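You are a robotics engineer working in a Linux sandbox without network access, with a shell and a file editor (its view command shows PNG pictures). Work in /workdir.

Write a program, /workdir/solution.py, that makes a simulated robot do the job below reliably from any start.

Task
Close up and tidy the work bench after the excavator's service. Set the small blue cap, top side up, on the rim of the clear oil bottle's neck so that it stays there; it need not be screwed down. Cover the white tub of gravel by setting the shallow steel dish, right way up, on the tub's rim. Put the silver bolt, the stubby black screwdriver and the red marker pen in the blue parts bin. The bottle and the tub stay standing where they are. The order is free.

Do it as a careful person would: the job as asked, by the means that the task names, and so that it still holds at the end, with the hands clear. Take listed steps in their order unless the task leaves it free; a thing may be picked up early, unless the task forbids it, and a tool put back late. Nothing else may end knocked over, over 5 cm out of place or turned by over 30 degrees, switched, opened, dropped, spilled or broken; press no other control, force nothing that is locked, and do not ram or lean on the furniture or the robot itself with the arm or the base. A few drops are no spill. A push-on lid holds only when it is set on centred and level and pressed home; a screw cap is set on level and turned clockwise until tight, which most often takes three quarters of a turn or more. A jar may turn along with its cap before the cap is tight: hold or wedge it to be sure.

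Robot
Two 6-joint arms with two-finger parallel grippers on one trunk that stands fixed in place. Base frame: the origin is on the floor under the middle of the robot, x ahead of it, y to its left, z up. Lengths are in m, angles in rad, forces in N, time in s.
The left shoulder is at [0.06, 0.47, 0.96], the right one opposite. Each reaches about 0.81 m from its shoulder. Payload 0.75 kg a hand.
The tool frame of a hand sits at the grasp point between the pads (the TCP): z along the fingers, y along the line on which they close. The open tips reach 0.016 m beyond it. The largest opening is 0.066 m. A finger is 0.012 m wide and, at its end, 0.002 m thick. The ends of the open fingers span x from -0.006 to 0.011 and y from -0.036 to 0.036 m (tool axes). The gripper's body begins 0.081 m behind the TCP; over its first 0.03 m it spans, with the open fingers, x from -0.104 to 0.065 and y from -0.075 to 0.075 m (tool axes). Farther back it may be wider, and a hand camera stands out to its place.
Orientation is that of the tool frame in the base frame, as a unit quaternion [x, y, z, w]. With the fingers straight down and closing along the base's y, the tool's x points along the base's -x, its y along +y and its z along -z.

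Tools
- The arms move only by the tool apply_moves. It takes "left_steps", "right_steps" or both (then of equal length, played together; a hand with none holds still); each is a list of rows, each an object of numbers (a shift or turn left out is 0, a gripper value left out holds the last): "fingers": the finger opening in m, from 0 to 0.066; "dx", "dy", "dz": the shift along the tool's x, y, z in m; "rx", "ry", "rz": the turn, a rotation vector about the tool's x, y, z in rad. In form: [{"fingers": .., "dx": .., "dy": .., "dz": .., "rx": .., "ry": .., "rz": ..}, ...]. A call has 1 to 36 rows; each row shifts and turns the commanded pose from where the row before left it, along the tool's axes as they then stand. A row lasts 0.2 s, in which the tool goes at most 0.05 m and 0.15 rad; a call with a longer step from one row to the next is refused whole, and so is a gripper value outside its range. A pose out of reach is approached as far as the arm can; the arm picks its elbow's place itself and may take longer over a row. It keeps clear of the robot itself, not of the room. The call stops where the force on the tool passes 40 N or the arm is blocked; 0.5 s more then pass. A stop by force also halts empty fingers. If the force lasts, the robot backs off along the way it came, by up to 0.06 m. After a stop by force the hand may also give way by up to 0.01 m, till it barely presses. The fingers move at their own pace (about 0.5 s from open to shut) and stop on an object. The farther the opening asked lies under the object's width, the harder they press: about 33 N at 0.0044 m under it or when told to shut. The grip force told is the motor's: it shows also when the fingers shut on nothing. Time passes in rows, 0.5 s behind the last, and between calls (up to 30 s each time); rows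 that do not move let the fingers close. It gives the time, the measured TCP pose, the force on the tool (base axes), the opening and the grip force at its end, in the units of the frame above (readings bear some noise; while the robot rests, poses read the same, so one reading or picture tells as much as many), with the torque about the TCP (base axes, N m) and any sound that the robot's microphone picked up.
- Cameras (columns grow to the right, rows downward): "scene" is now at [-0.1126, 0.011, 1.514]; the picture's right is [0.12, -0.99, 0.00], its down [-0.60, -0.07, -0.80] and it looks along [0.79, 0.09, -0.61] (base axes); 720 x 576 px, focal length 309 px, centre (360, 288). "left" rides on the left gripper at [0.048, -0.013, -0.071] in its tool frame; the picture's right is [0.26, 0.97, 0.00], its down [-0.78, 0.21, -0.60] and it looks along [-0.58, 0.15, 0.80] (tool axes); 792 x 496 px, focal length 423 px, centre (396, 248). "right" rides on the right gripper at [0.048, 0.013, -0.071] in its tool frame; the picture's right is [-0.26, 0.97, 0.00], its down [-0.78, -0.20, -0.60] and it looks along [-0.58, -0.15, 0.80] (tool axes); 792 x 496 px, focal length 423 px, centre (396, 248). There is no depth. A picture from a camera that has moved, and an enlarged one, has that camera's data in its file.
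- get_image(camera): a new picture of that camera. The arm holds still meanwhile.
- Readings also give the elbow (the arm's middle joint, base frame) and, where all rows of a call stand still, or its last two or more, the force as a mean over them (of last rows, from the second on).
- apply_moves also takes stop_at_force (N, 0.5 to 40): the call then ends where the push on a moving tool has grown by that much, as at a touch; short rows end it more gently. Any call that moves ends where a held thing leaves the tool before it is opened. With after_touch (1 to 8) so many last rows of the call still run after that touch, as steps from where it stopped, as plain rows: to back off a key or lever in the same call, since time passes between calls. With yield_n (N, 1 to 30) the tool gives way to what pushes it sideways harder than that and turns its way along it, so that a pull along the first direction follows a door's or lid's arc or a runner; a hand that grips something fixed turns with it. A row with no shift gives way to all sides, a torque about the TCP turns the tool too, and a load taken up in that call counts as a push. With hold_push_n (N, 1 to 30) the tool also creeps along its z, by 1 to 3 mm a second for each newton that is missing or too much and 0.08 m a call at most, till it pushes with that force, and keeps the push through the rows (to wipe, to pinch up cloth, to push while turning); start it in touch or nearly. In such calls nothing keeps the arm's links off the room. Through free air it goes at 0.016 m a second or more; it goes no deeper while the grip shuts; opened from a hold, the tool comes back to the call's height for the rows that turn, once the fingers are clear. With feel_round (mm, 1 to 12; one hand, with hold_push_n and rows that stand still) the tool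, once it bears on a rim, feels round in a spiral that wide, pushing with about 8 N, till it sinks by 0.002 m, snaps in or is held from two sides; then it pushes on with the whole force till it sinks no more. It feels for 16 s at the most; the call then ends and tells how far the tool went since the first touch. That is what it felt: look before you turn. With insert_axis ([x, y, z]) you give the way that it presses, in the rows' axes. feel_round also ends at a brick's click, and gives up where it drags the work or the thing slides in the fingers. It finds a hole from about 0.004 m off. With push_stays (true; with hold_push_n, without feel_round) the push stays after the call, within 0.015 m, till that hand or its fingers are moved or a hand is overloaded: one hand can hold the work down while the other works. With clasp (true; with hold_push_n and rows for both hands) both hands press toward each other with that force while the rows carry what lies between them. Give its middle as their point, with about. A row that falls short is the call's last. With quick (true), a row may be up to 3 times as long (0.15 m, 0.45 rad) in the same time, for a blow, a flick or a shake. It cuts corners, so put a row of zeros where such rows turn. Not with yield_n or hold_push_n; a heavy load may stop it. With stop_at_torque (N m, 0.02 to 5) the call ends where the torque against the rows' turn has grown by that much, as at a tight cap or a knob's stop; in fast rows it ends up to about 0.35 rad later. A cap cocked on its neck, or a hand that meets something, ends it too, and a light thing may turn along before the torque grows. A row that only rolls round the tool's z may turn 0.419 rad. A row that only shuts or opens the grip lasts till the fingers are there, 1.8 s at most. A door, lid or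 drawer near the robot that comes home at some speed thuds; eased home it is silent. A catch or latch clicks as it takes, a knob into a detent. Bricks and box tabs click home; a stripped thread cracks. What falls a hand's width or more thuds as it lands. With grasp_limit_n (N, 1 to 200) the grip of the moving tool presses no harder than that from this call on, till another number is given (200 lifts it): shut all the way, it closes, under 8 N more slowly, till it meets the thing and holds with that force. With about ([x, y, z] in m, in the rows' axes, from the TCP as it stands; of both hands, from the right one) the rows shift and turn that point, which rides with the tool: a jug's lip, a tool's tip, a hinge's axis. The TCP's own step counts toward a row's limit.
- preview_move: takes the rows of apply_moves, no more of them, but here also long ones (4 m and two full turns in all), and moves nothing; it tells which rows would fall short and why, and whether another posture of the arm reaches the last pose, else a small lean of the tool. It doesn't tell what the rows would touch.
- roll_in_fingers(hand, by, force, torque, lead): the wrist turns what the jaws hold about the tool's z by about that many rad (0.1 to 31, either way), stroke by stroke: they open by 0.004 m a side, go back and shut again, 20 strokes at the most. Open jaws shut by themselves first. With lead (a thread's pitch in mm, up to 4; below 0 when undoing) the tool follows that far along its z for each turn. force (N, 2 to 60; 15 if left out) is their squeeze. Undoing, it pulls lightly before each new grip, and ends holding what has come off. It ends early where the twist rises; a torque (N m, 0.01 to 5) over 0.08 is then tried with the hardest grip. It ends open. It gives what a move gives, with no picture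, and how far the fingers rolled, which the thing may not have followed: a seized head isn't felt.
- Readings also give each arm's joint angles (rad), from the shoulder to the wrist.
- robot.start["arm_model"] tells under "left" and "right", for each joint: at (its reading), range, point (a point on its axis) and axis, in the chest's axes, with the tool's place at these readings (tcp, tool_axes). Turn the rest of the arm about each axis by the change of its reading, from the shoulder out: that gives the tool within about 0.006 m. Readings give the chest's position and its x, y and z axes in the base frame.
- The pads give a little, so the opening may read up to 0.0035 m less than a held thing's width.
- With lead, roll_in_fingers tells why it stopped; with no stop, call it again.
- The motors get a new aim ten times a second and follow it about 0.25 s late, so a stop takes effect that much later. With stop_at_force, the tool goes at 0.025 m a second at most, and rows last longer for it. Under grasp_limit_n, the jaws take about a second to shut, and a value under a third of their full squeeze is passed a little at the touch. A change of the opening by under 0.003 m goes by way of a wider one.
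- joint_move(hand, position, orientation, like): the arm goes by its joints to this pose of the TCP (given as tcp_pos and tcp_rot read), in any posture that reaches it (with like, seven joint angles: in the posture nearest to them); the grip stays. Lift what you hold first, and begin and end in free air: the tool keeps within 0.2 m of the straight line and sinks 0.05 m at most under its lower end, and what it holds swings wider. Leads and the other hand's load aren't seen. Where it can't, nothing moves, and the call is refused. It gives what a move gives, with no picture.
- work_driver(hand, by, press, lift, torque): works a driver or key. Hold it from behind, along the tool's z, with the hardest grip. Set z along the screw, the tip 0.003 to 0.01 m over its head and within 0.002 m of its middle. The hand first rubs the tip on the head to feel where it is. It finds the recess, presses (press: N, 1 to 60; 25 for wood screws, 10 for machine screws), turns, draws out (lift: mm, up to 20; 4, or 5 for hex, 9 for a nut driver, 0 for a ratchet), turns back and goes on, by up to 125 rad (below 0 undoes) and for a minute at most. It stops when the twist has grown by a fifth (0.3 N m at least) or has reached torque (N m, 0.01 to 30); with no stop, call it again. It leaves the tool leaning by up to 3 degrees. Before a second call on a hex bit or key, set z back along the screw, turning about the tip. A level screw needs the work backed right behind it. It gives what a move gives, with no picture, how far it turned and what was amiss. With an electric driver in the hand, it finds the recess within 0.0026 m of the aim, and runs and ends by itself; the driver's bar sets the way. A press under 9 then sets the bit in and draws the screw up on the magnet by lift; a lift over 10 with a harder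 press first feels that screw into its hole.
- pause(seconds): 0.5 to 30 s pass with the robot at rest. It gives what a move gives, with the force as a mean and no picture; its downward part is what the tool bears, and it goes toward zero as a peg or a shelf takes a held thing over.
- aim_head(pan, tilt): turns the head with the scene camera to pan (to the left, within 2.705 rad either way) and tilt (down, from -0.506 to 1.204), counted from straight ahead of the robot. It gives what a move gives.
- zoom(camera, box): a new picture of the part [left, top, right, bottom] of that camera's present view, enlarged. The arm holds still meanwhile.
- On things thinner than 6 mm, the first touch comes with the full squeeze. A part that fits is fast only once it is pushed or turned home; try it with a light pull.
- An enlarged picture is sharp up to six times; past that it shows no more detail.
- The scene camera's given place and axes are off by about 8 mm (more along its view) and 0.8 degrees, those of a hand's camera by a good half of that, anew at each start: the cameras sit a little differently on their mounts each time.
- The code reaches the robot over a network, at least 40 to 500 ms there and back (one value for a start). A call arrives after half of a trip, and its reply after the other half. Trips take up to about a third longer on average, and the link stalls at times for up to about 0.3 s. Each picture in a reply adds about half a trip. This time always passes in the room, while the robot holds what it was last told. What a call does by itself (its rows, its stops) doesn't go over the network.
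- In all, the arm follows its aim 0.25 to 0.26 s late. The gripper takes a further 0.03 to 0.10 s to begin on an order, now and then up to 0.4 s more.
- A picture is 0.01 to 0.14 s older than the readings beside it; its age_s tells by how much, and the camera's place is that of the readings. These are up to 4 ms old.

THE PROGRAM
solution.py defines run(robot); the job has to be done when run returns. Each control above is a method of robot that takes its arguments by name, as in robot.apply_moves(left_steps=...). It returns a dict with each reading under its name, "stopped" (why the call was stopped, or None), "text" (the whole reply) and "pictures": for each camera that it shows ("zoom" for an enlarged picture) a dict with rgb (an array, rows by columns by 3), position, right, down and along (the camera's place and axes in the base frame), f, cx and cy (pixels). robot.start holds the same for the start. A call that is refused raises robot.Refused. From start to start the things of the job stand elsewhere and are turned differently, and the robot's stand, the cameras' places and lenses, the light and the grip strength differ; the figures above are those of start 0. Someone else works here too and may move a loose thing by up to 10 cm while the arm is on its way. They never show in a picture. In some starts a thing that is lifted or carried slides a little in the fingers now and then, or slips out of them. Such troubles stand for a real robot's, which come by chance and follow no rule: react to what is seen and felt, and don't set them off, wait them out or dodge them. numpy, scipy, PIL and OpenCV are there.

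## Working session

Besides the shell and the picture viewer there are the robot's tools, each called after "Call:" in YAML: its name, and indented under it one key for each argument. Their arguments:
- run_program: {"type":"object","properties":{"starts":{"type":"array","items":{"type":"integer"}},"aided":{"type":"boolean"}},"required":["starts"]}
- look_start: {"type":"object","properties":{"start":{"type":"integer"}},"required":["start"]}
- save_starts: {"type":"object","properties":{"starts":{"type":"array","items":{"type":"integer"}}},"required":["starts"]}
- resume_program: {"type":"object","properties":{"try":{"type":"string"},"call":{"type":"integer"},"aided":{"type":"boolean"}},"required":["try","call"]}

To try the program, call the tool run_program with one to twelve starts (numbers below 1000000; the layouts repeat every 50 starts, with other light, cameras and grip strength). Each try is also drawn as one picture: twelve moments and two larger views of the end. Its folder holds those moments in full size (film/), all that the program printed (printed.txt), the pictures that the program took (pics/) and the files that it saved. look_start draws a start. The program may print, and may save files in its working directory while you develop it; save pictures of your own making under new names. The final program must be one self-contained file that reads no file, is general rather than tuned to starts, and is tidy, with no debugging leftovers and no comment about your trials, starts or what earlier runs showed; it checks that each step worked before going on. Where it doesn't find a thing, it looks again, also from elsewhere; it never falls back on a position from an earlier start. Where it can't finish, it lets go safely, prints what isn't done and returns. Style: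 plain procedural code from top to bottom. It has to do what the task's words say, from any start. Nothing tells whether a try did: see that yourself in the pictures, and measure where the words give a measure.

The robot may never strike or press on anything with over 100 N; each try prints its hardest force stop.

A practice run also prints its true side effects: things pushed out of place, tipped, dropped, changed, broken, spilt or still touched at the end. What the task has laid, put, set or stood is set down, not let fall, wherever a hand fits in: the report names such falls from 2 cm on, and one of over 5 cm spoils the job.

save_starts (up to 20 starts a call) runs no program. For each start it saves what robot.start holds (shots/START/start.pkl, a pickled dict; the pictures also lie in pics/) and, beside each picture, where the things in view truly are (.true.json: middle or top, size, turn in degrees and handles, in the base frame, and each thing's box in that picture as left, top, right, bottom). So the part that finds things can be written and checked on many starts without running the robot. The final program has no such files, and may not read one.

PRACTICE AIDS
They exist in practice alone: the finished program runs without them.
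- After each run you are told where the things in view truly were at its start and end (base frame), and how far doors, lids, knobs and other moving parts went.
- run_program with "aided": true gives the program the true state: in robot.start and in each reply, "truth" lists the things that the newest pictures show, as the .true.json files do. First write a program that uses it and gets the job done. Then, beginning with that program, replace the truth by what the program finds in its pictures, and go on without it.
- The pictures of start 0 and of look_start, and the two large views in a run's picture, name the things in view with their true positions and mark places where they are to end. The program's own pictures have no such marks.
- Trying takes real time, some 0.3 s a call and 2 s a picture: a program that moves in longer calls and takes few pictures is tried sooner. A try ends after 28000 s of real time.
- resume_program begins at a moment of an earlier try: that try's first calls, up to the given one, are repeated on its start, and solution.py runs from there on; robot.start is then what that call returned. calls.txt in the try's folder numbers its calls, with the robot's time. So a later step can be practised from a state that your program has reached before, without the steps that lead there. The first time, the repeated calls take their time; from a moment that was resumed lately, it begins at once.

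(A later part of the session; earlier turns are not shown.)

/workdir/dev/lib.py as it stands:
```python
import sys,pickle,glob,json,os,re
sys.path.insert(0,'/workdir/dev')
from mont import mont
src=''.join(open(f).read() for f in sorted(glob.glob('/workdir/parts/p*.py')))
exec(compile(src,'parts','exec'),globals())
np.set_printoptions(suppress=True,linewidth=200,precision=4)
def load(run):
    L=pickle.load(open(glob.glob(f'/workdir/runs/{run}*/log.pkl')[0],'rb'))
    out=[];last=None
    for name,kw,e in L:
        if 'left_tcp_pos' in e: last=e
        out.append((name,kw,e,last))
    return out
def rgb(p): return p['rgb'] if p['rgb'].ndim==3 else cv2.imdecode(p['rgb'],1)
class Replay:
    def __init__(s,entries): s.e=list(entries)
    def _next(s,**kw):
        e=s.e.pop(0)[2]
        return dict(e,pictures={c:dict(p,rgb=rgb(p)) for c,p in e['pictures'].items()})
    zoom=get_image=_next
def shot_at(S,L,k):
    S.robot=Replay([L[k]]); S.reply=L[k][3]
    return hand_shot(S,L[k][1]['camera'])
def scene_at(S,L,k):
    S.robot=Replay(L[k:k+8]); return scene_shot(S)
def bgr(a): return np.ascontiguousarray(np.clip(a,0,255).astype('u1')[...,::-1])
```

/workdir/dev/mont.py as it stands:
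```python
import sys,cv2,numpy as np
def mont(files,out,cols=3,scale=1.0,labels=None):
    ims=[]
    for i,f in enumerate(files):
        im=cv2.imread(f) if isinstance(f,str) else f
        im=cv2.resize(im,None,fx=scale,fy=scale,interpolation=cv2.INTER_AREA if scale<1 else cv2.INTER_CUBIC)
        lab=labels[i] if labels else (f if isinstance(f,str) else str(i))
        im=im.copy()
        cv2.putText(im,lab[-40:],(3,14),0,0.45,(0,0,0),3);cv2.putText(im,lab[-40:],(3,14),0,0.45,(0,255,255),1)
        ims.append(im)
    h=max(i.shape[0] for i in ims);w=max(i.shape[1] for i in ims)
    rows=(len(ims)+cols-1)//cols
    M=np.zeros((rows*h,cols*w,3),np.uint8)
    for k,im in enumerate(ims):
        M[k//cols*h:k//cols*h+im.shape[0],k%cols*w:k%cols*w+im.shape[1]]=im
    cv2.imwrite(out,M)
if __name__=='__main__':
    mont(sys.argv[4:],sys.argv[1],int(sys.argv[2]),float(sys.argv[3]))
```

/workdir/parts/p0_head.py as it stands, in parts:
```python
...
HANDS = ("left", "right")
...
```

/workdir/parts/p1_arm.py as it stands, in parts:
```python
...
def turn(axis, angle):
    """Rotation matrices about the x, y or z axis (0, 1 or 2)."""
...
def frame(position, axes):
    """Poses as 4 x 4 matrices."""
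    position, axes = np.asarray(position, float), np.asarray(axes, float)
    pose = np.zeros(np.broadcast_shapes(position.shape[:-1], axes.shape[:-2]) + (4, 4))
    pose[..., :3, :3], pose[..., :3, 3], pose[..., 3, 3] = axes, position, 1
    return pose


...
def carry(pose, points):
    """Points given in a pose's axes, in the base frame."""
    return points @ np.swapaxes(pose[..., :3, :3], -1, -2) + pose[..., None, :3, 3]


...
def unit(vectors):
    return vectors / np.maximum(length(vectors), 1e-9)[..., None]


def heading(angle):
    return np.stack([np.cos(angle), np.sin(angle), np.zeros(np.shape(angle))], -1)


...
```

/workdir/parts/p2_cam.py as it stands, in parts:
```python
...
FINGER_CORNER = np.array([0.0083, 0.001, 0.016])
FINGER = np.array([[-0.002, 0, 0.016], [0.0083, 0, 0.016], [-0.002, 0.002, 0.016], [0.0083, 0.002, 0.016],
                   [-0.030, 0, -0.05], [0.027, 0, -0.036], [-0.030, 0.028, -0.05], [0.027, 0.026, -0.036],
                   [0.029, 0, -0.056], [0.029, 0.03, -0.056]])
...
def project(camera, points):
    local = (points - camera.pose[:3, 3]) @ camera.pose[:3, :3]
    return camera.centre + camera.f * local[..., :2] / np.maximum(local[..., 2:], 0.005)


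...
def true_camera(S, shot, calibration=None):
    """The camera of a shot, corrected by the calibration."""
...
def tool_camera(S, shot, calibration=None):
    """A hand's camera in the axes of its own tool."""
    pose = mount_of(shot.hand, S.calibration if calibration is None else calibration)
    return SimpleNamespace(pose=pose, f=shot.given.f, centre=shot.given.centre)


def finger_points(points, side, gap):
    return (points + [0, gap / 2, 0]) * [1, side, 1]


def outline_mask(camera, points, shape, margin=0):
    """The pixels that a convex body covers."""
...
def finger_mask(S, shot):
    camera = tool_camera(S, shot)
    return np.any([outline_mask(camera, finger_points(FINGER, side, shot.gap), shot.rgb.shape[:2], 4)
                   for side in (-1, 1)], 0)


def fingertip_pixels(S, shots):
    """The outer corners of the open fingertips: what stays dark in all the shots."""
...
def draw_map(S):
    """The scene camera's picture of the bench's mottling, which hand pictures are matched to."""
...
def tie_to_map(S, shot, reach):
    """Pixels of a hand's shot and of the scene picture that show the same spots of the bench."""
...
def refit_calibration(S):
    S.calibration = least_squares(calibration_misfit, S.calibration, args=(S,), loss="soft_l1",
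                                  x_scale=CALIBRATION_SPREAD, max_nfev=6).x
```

View /workdir/view/m.png

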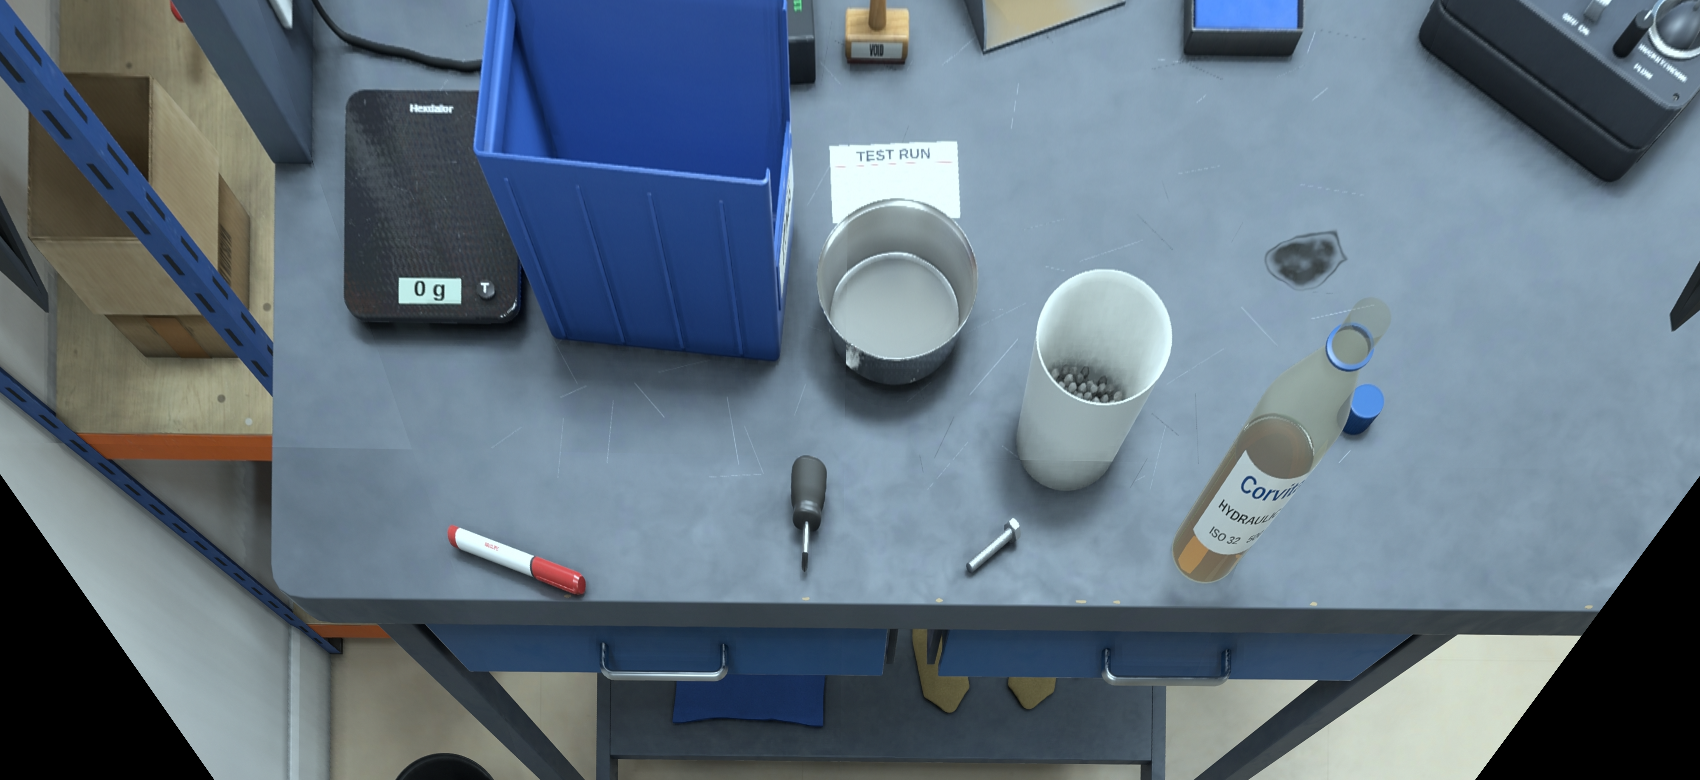

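View /workdir/view/m2.png

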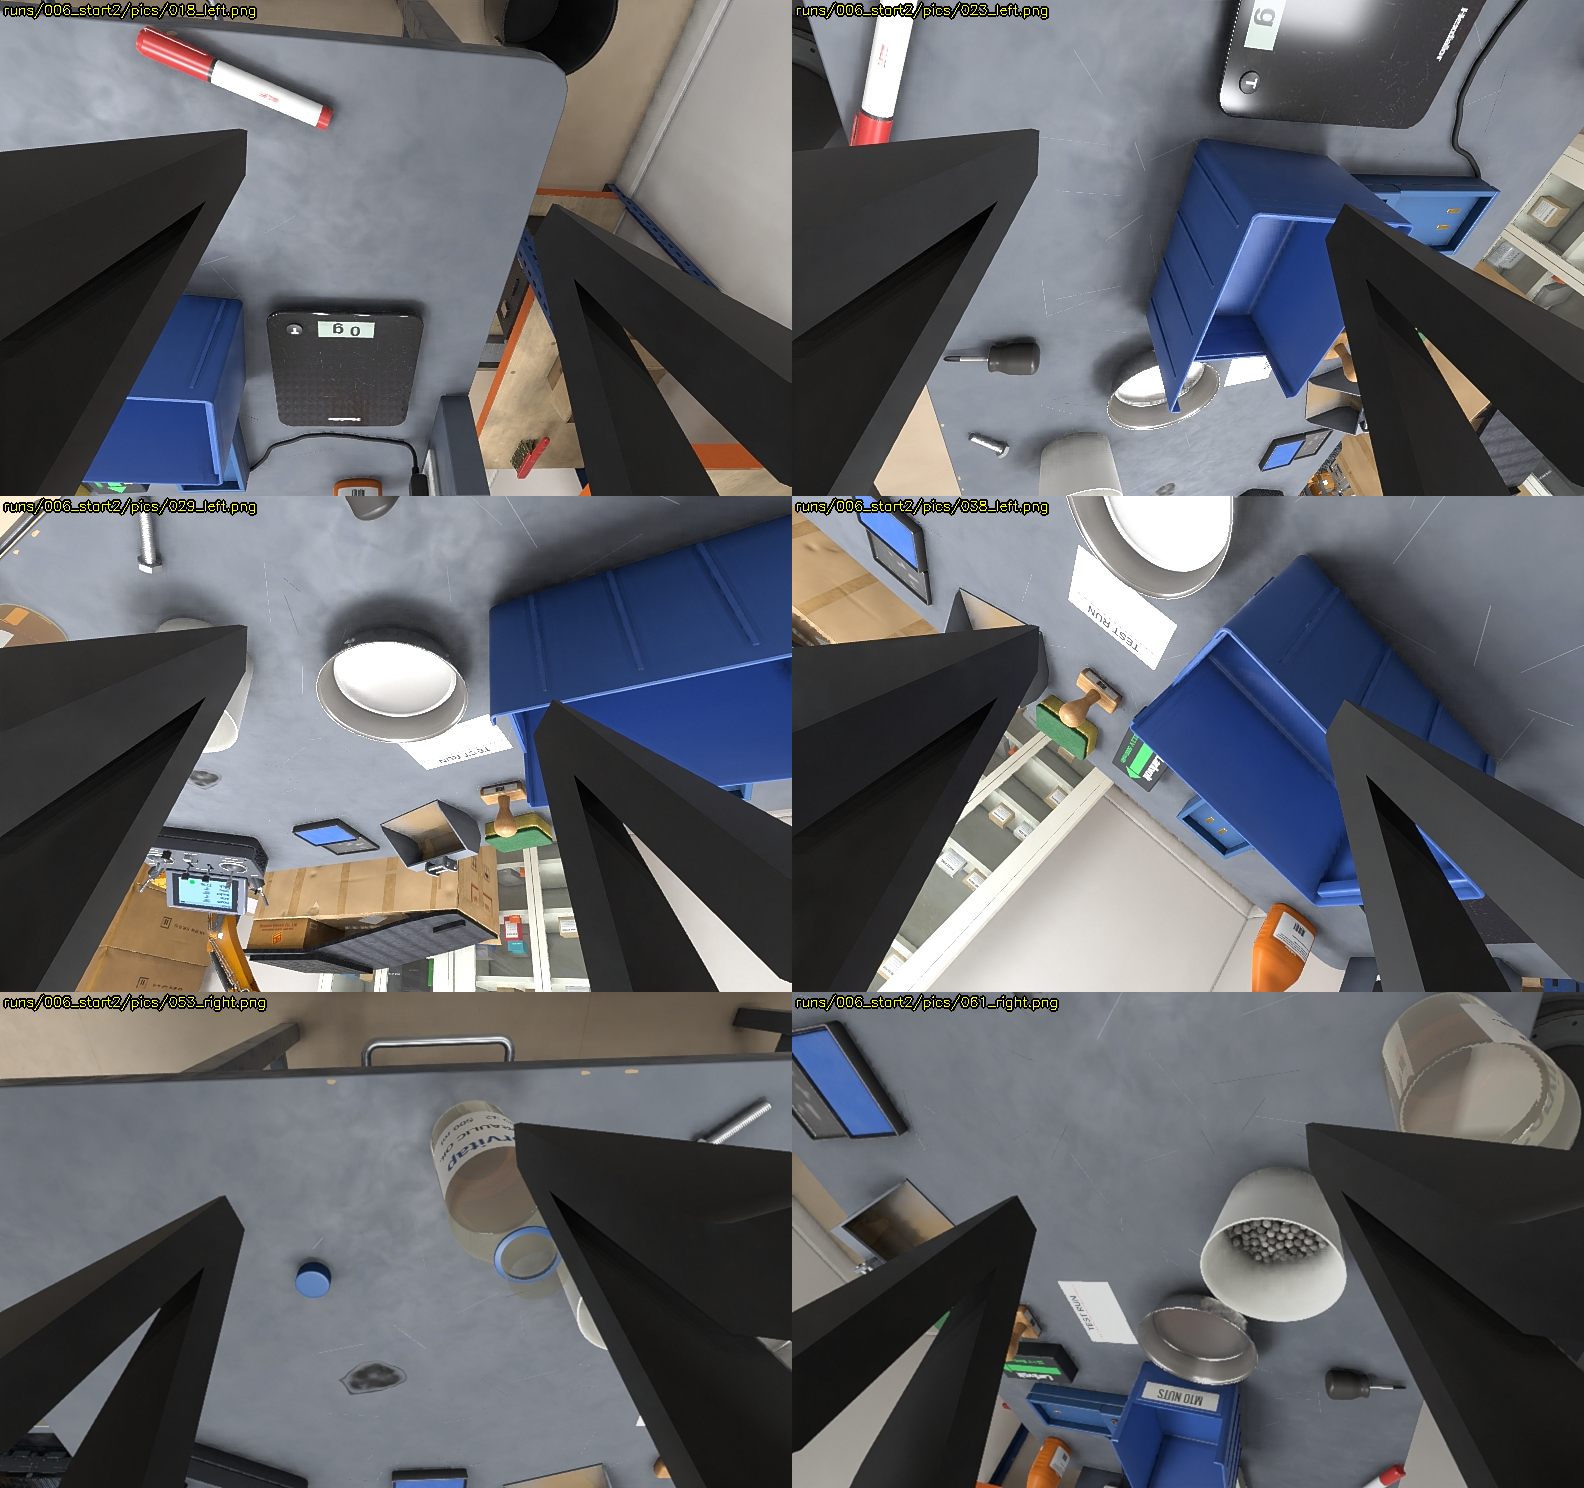

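```bash
cd /workdir; python3 - <<'E'
exec(open('dev/lib.py').read())
L=load('006')
S=SimpleNamespace(calibration=pickle.load(open('runs/006_start2/cal.pkl','rb')),fingertips=[],ties=[])
ims=[]
for k in (136,140,142,146,157,161):
    s=shot_at(S,L,k)
    im=bgr(255*(s.rgb/255.)**0.6)
    cs,_=cv2.findContours((~s.seen).astype('u1'),cv2.RETR_LIST,cv2.CHAIN_APPROX_NONE)
    cv2.drawContours(im,cs,-1,(0,255,0),1)
    ims.append(im)
mont(ims,'view/m.png',2,1.0)
E
```

```text
(no output)
```

View /workdir/view/m.png

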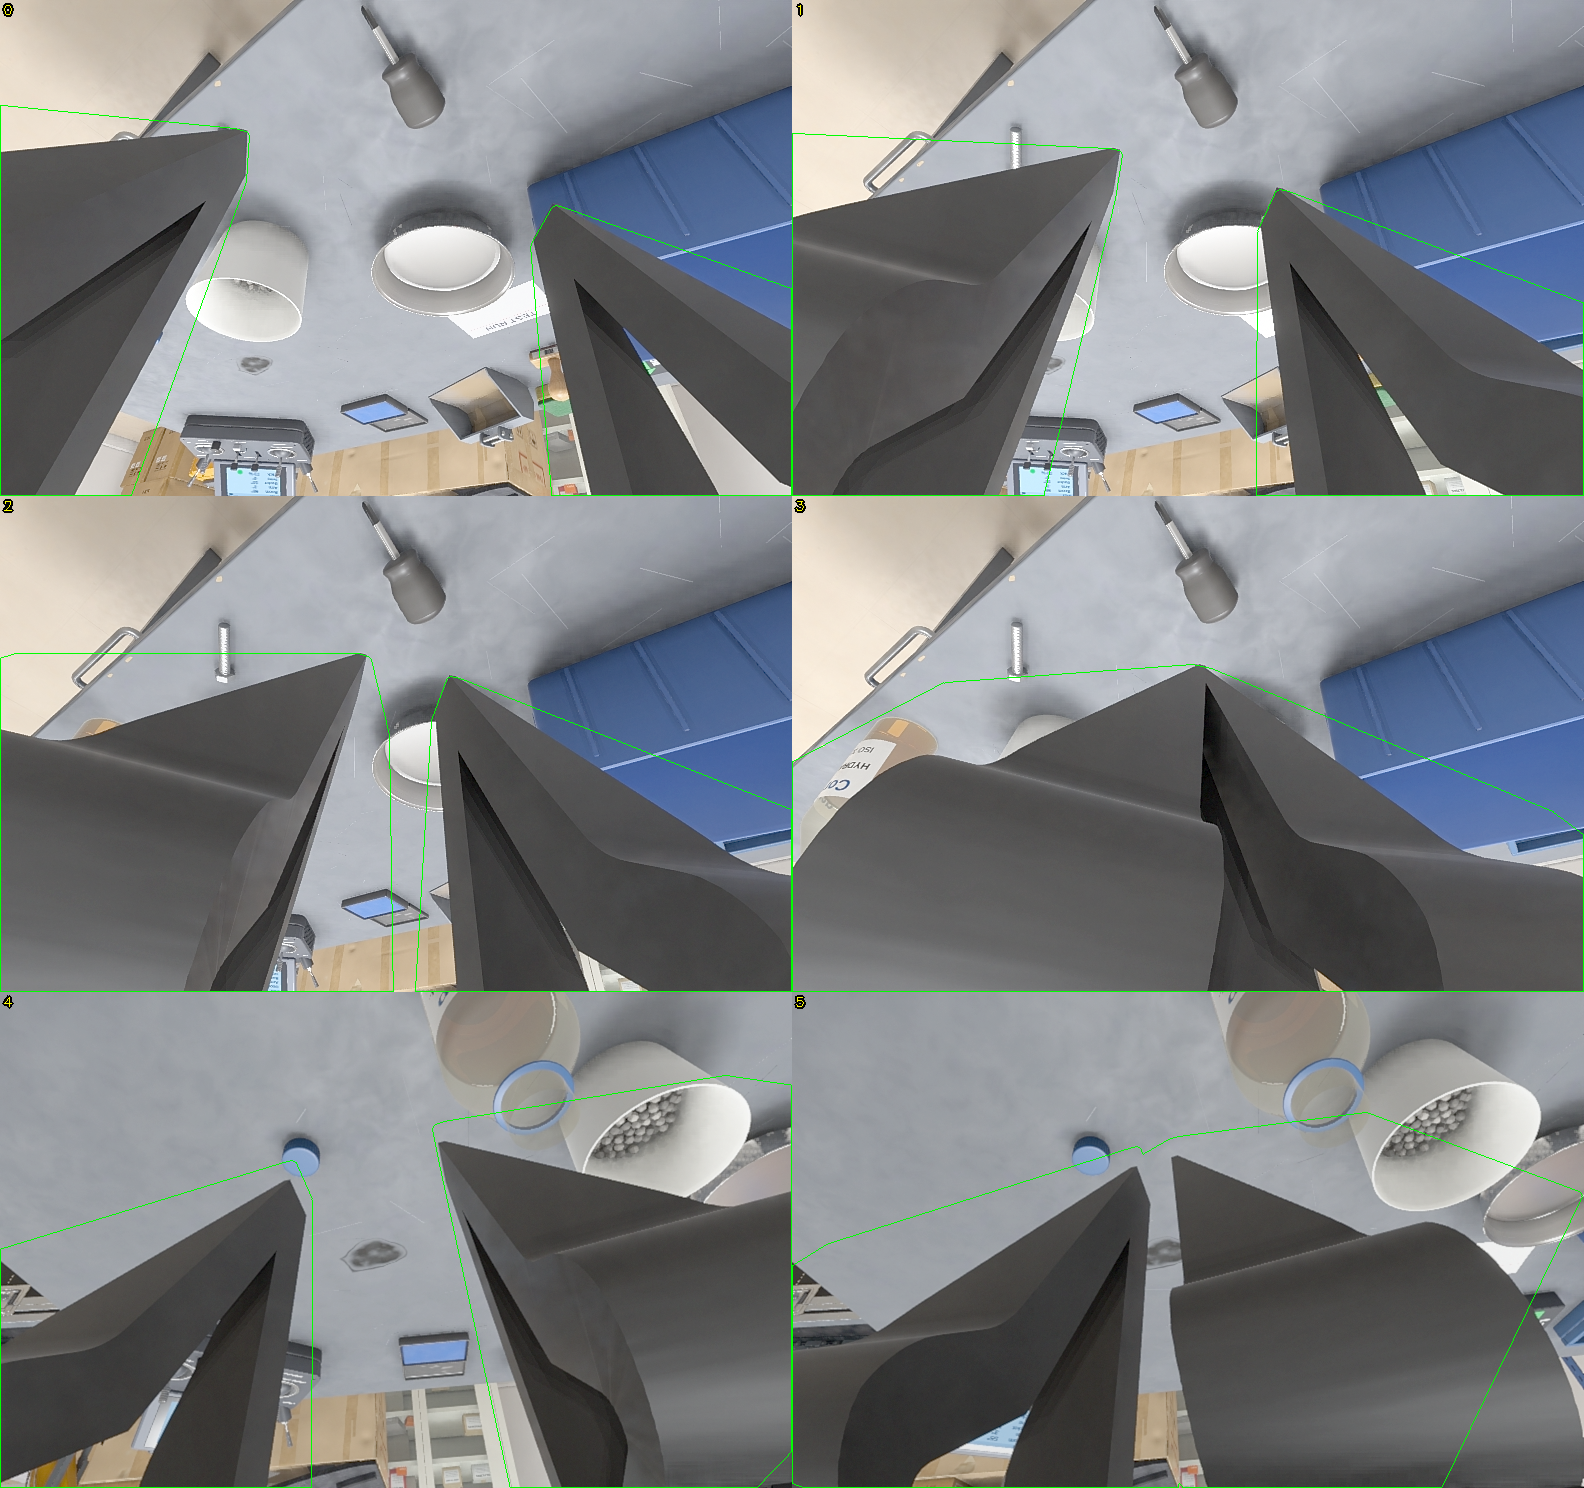

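```bash
cd /workdir; cat > /tmp/f.py <<'E'
exec(open('dev/lib.py').read())
L=load('006')
S=SimpleNamespace(calibration=pickle.load(open('runs/006_start2/cal.pkl','rb')),fingertips=[],ties=[])
S.scene=scene_at(S,L,4); draw_map(S)
ks={'left':(17,21,26,33,38,40),'right':(45,52,56,63,67,72)}
sh={h:[shot_at(S,L,k) for k in ks[h]] for h in HANDS}
S.ties=[t for h in HANDS for t in (tie_to_map(S,s,6) for s in sh[h]) if t]
S.fingertips=[fingertip_pixels(S,sh[h]) for h in HANDS]
for i in range(3): refit_calibration(S)
pickle.dump(S.calibration,open('runs/006_start2/cal2.pkl','wb'))
s=shot_at(S,L,136); cam=tool_camera(S,s)
# lines: (gap, side, which edge, pixel)
print(project(cam,finger_points(FINGER_CORNER,-1,0.0659)),project(cam,finger_points(FINGER_CORNER,1,0.0659)))
obs=[(0.0659,-1,'of',(0,152)),(0.0659,-1,'ib',(37,495)),(0.0659,1,'of',(791,330)),(0.0659,1,'ib',(575,495)),
(0.0342,-1,'of',(0,217)),(0.0342,-1,'ib',(191,495)),(0.0342,1,'of',(791,368)),(0.0342,1,'ib',(508,495)),
(0.0178,-1,'of',(80,243)),(0.0178,1,'of',(791,398)),(0.0178,1,'ib',(457,495)),(0,-1,'of',(211,267)),(0,1,'of',(680,358))]
def edges(p):
    return {'of':np.array([[0.0083,0.001,0.016],[p[0],p[1],-0.04]]),'ib':np.array([[p[3],0,0.016],[p[2],p[4],-0.04]])}
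def res(p):
    E=edges(p); r=[]
    for g,sd,e,px in obs:
        a,b=project(cam,finger_points(E[e],sd,g)); d=unit(b-a); v=np.array(px)-a
        r.append(d[0]*v[1]-d[1]*v[0])
    return np.r_[r,(p[3]+0.002)*1000]
o=least_squares(res,[0.02,0.02,-0.02,-0.002,0],x_scale=0.01); print(o.x,o.fun)
E
python3 /tmp/f.py
```

```text
[244.295  129.7206] [555.6475 204.3808]
[ 0.0206  0.0239 -0.029  -0.0096  0.0107] [ 0.1276 17.2055  0.4342  9.2256  1.2091 -9.5146  0.5451 -1.1473  4.6549  2.375   6.7729 -3.6901  0.0918 -7.6163]
```

```bash
cd /workdir; cat > /tmp/f2.py <<'E'
exec(open('dev/lib.py').read())
L=load('006')
S=SimpleNamespace(calibration=pickle.load(open('runs/006_start2/cal2.pkl','rb')),fingertips=[],ties=[])
A=np.array([[-0.0025,0,0.016],[0.0085,0,0.016],[-0.0025,0.0012,0.016],[0.0085,0.0012,0.016],
 [-0.021,0.0025,-0.06],[0.025,0.002,-0.06],[-0.021,0.032,-0.06],[0.025,0.032,-0.06]])
B=np.array([[x,y,z] for x,z in ((0.020,-0.035),(0.0265,-0.044),(0.029,-0.052),(0.029,-0.06),(0,-0.06),(0,-0.035)) for y in (0.002,0.028)])
ims=[]
for k in (136,140,142,146,153,157,159,161):
    s=shot_at(S,L,k); cam=tool_camera(S,s)
    im=bgr(255*(s.rgb/255.)**0.6)
    m=np.any([outline_mask(cam,finger_points(P,sd,s.gap),im.shape[:2],2) for sd in (-1,1) for P in (A,B)],0)
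    cs,_=cv2.findContours(m.astype('u1'),cv2.RETR_LIST,cv2.CHAIN_APPROX_NONE)
    cv2.drawContours(im,cs,-1,(0,255,0),1)
    ims.append(im)
mont(ims,'view/m.png',2,0.9)
E
python3 /tmp/f2.py
```

```text
(no output)
```

View /workdir/view/m.png

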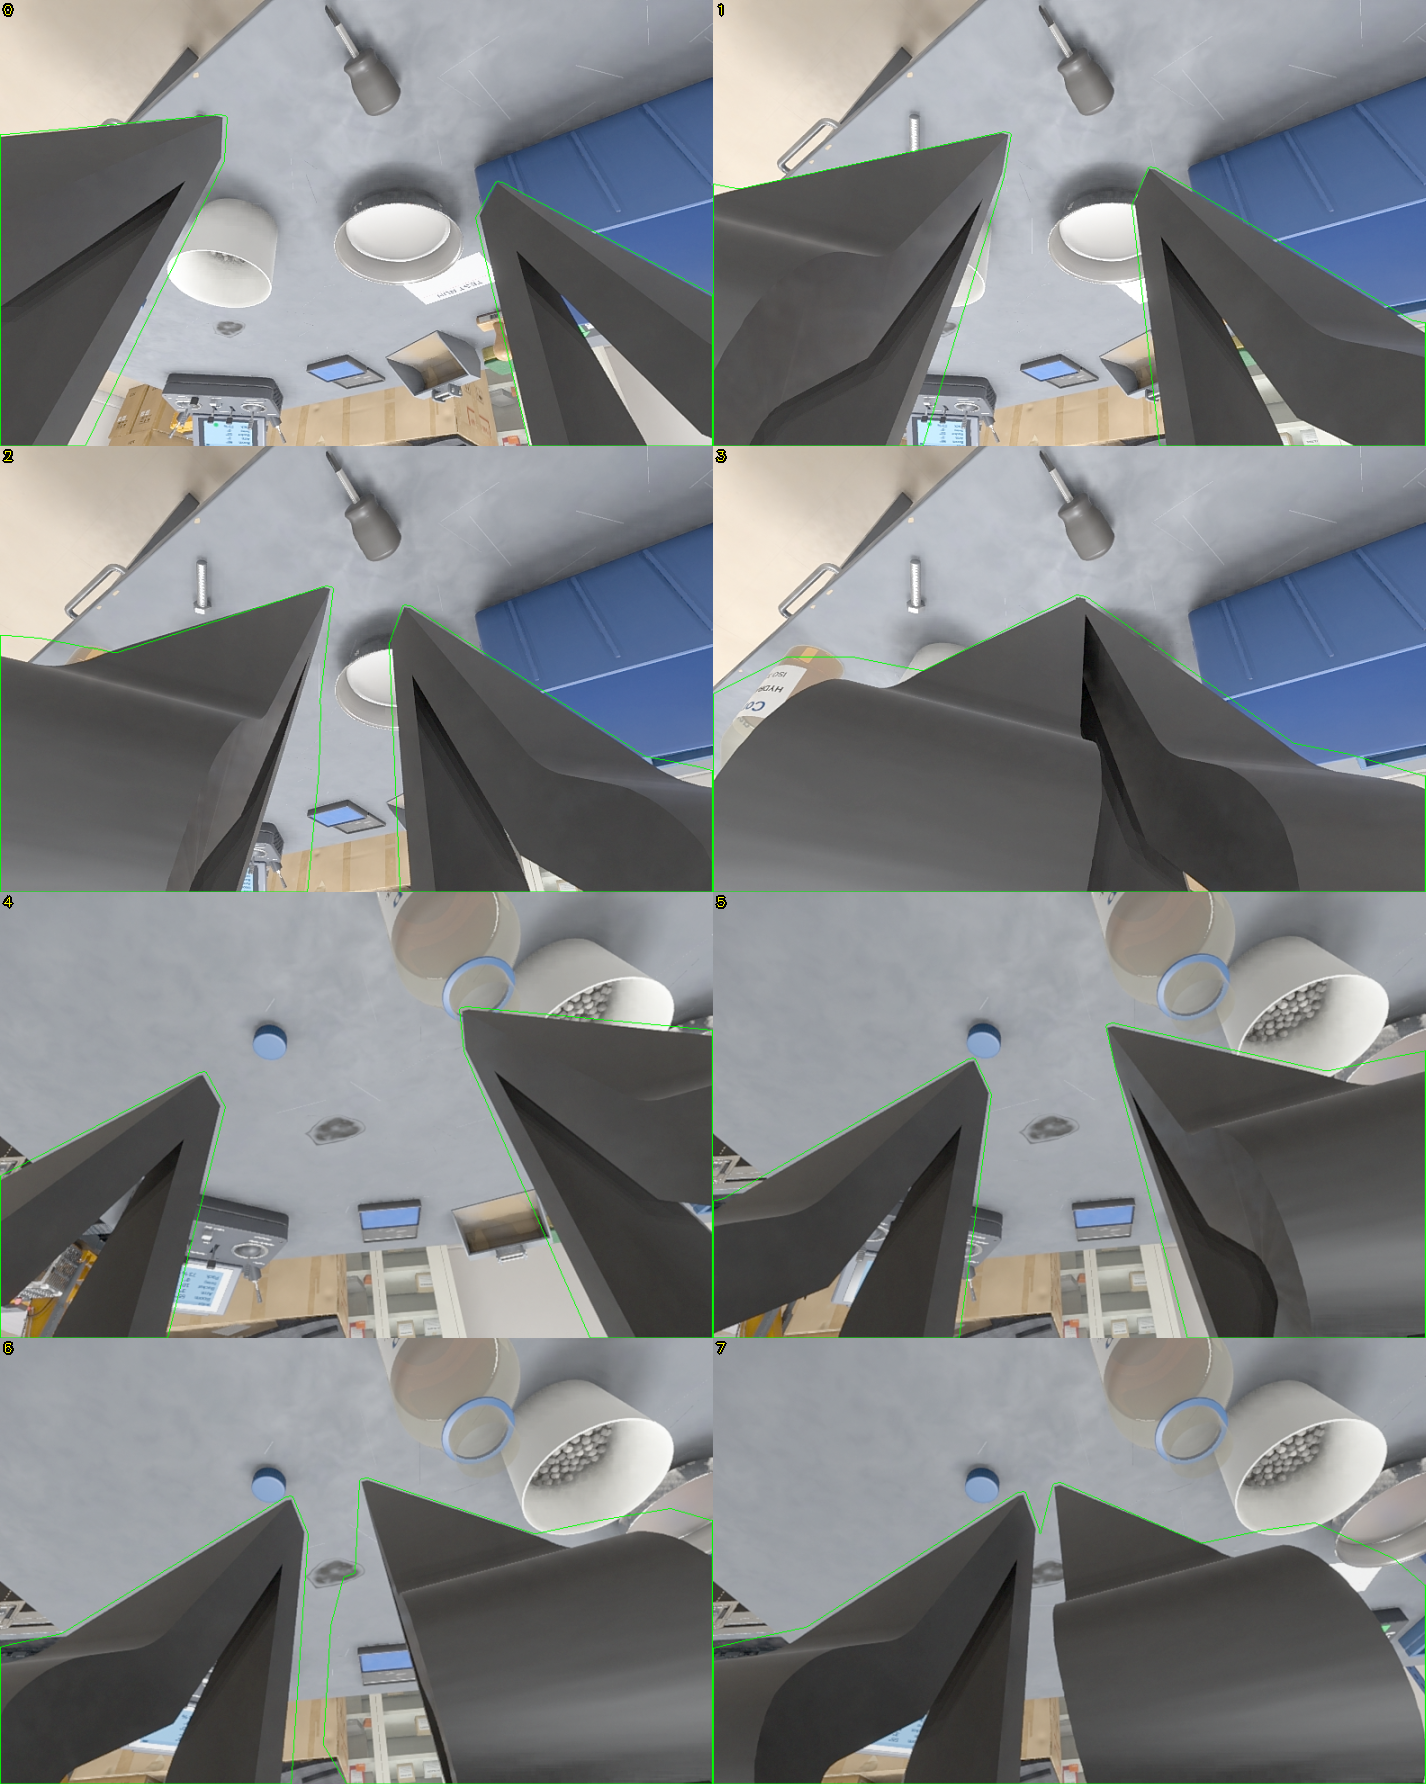

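```bash
cd /workdir; python3 - <<'E'
import re
s=open('parts/p2_cam.py').read()
a=s.index('FINGER = np.array'); b=s.index('CELL = ')
s=s[:a]+'''FINGER = np.array([[-0.0025, 0, 0.016], [0.0085, 0, 0.016], [-0.0025, 0.0012, 0.016], [0.0085, 0.0012, 0.016],
                   [-0.021, 0.005, -0.06], [0.025, 0.006, -0.06], [-0.021, 0.032, -0.06], [0.025, 0.032, -0.06]])
KNUCKLE = np.array([[x, y, z] for y in (0.006, 0.028)
                    for x, z in ((0, -0.037), (0.02, -0.037), (0.026, -0.044), (0.029, -0.052), (0.029, -0.06))])
'''+s[b:]
s=s.replace('''    return np.any([outline_mask(camera, finger_points(FINGER, side, shot.gap), shot.rgb.shape[:2], 4)
                   for side in (-1, 1)], 0)''','''    return np.any([outline_mask(camera, finger_points(part, side, shot.gap), shot.rgb.shape[:2], 4)
                   for side in (-1, 1) for part in (FINGER, KNUCKLE)], 0)''')
open('parts/p2_cam.py','w').write(s)
E
cat > /tmp/f3.py <<'E'
exec(open('dev/lib.py').read())
L=load('006')
S=SimpleNamespace(calibration=pickle.load(open('runs/006_start2/cal2.pkl','rb')),fingertips=[],ties=[])
T={t['name']:t for t in json.load(open('shots/2/pics/000_scene.true.json'))['things']}
for t in T.values(): print(t)
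S.scene=scene_at(S,L,4)
def pose(n): t=T[n]; return frame([*t['centre'][:2],0.9],turn(2,np.radians(t['yaw'])))
def circ(r,z): a=np.linspace(0,6.3,60); return heading(a)*r+[0,0,z]
def rect(a,b,z): return np.array([[a,b,z],[a,-b,z],[-a,-b,z],[-a,b,z],[a,b,z]])
W={'parts bin':[rect(.075,.1175,0),rect(.075,.1175,.125)],'steel parts dish':[circ(.075,.042),circ(.06,0)],'tub of model gravel':[circ(.058,.085),circ(.05,0)],
'bottle of hydraulic oil':[circ(.034,0),circ(.018,.165),circ(.014,.188),circ(.034,.12)],'lid':[circ(.017,0),circ(.017,.016)]}
def draw(s,sc=1):
    cam=true_camera(S,s); im=cv2.resize(bgr(s.rgb),None,fx=sc,fy=sc,interpolation=cv2.INTER_CUBIC)
    for n,cs in W.items():
        for c in cs: cv2.polylines(im,[np.int32(((project(cam,carry(pose(n),c))+.5)*sc-.5)*16)],False,(0,255,0),1,cv2.LINE_AA,4)
    return im
im=draw(S.scene); cv2.imwrite('view/m.png',cv2.resize(im[250:900,850:2100],None,fx=1.4,fy=1.4,interpolation=cv2.INTER_CUBIC))
mont([draw(shot_at(S,L,k)) for k in (21,26,33,52,153,161)],'view/m2.png',2)
E
python3 /tmp/f3.py
```

```text
{'name': 'lid', 'centre': [0.54, -0.5, 0.908], 'size': [0.034, 0.034, 0.016], 'yaw': -90.0, 'tilt': 0, 'foot_top_z': [0.9, 0.916], 'box': [555, 341, 572, 355]}
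{'name': 'bottle of hydraulic oil', 'centre': [0.405, -0.352, 0.994], 'size': [0.068, 0.068, 0.188], 'yaw': -82.0, 'tilt': 0, 'foot_top_z': [0.9, 1.088], 'box': [508, 323, 560, 407]}
{'name': 'steel parts dish', 'centre': [0.62, -0.04, 0.921], 'size': [0.15, 0.146, 0.042], 'yaw': -90.0, 'tilt': 0, 'foot_top_z': [0.9, 0.942], 'box': [346, 302, 404, 344]}
{'name': 'tub of model gravel', 'centre': [0.515, -0.214, 0.943], 'size': [0.116, 0.113, 0.085], 'yaw': 100.0, 'tilt': 0, 'foot_top_z': [0.9, 0.985], 'box': [428, 316, 481, 375]}
{'name': 'marker pen', 'centre': [0.381, 0.328, 0.909], 'size': [0.135, 0.02, 0.018], 'yaw': -110.0, 'tilt': 0, 'foot_top_z': [0.9, 0.918], 'box': [174, 392, 233, 418]}
{'name': 'parts bin', 'centre': [0.67, 0.18, 0.962], 'size': [0.15, 0.235, 0.125], 'yaw': -5.0, 'tilt': 0, 'foot_top_z': [0.9, 1.025], 'handles': [[0.659, 0.066, 0.965]], 'box': [235, 266, 339, 339]}
{'name': 'stubby screwdriver', 'centre': [0.423, 0.043, 0.916], 'size': [0.095, 0.036, 0.033], 'yaw': 178.0, 'tilt': 0, 'foot_top_z': [0.9, 0.933], 'handles': [[0.449, 0.042, 0.916]], 'box': [334, 366, 350, 406]}
{'name': 'bolt', 'centre': [0.401, -0.139, 0.909], 'size': [0.058, 0.02, 0.017], 'yaw': 128.0, 'tilt': 0, 'foot_top_z': [0.9, 0.917], 'box': [416, 385, 438, 405]}
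{'name': 'kitchen scale tare button', 'centre': [0.634, 0.355, 0.919], 'handles': [[0.634, 0.355, 0.921]], 'moves': 'slides', 'axis': [0.0, 0.0, -1.0], 'now': -0.0, 'shut_open': [0.0, 0.002]}
{'name': 'right bench drawer', 'centre': [0.518, -0.37, 0.789], 'handles': [[0.341, -0.37, 0.8]], 'moves': 'slides', 'axis': [-1.0, 0.0, 0.0], 'now': 0.0, 'shut_open': [0.0, 0.34], 'box': [409, 425, 646, 452]}
```

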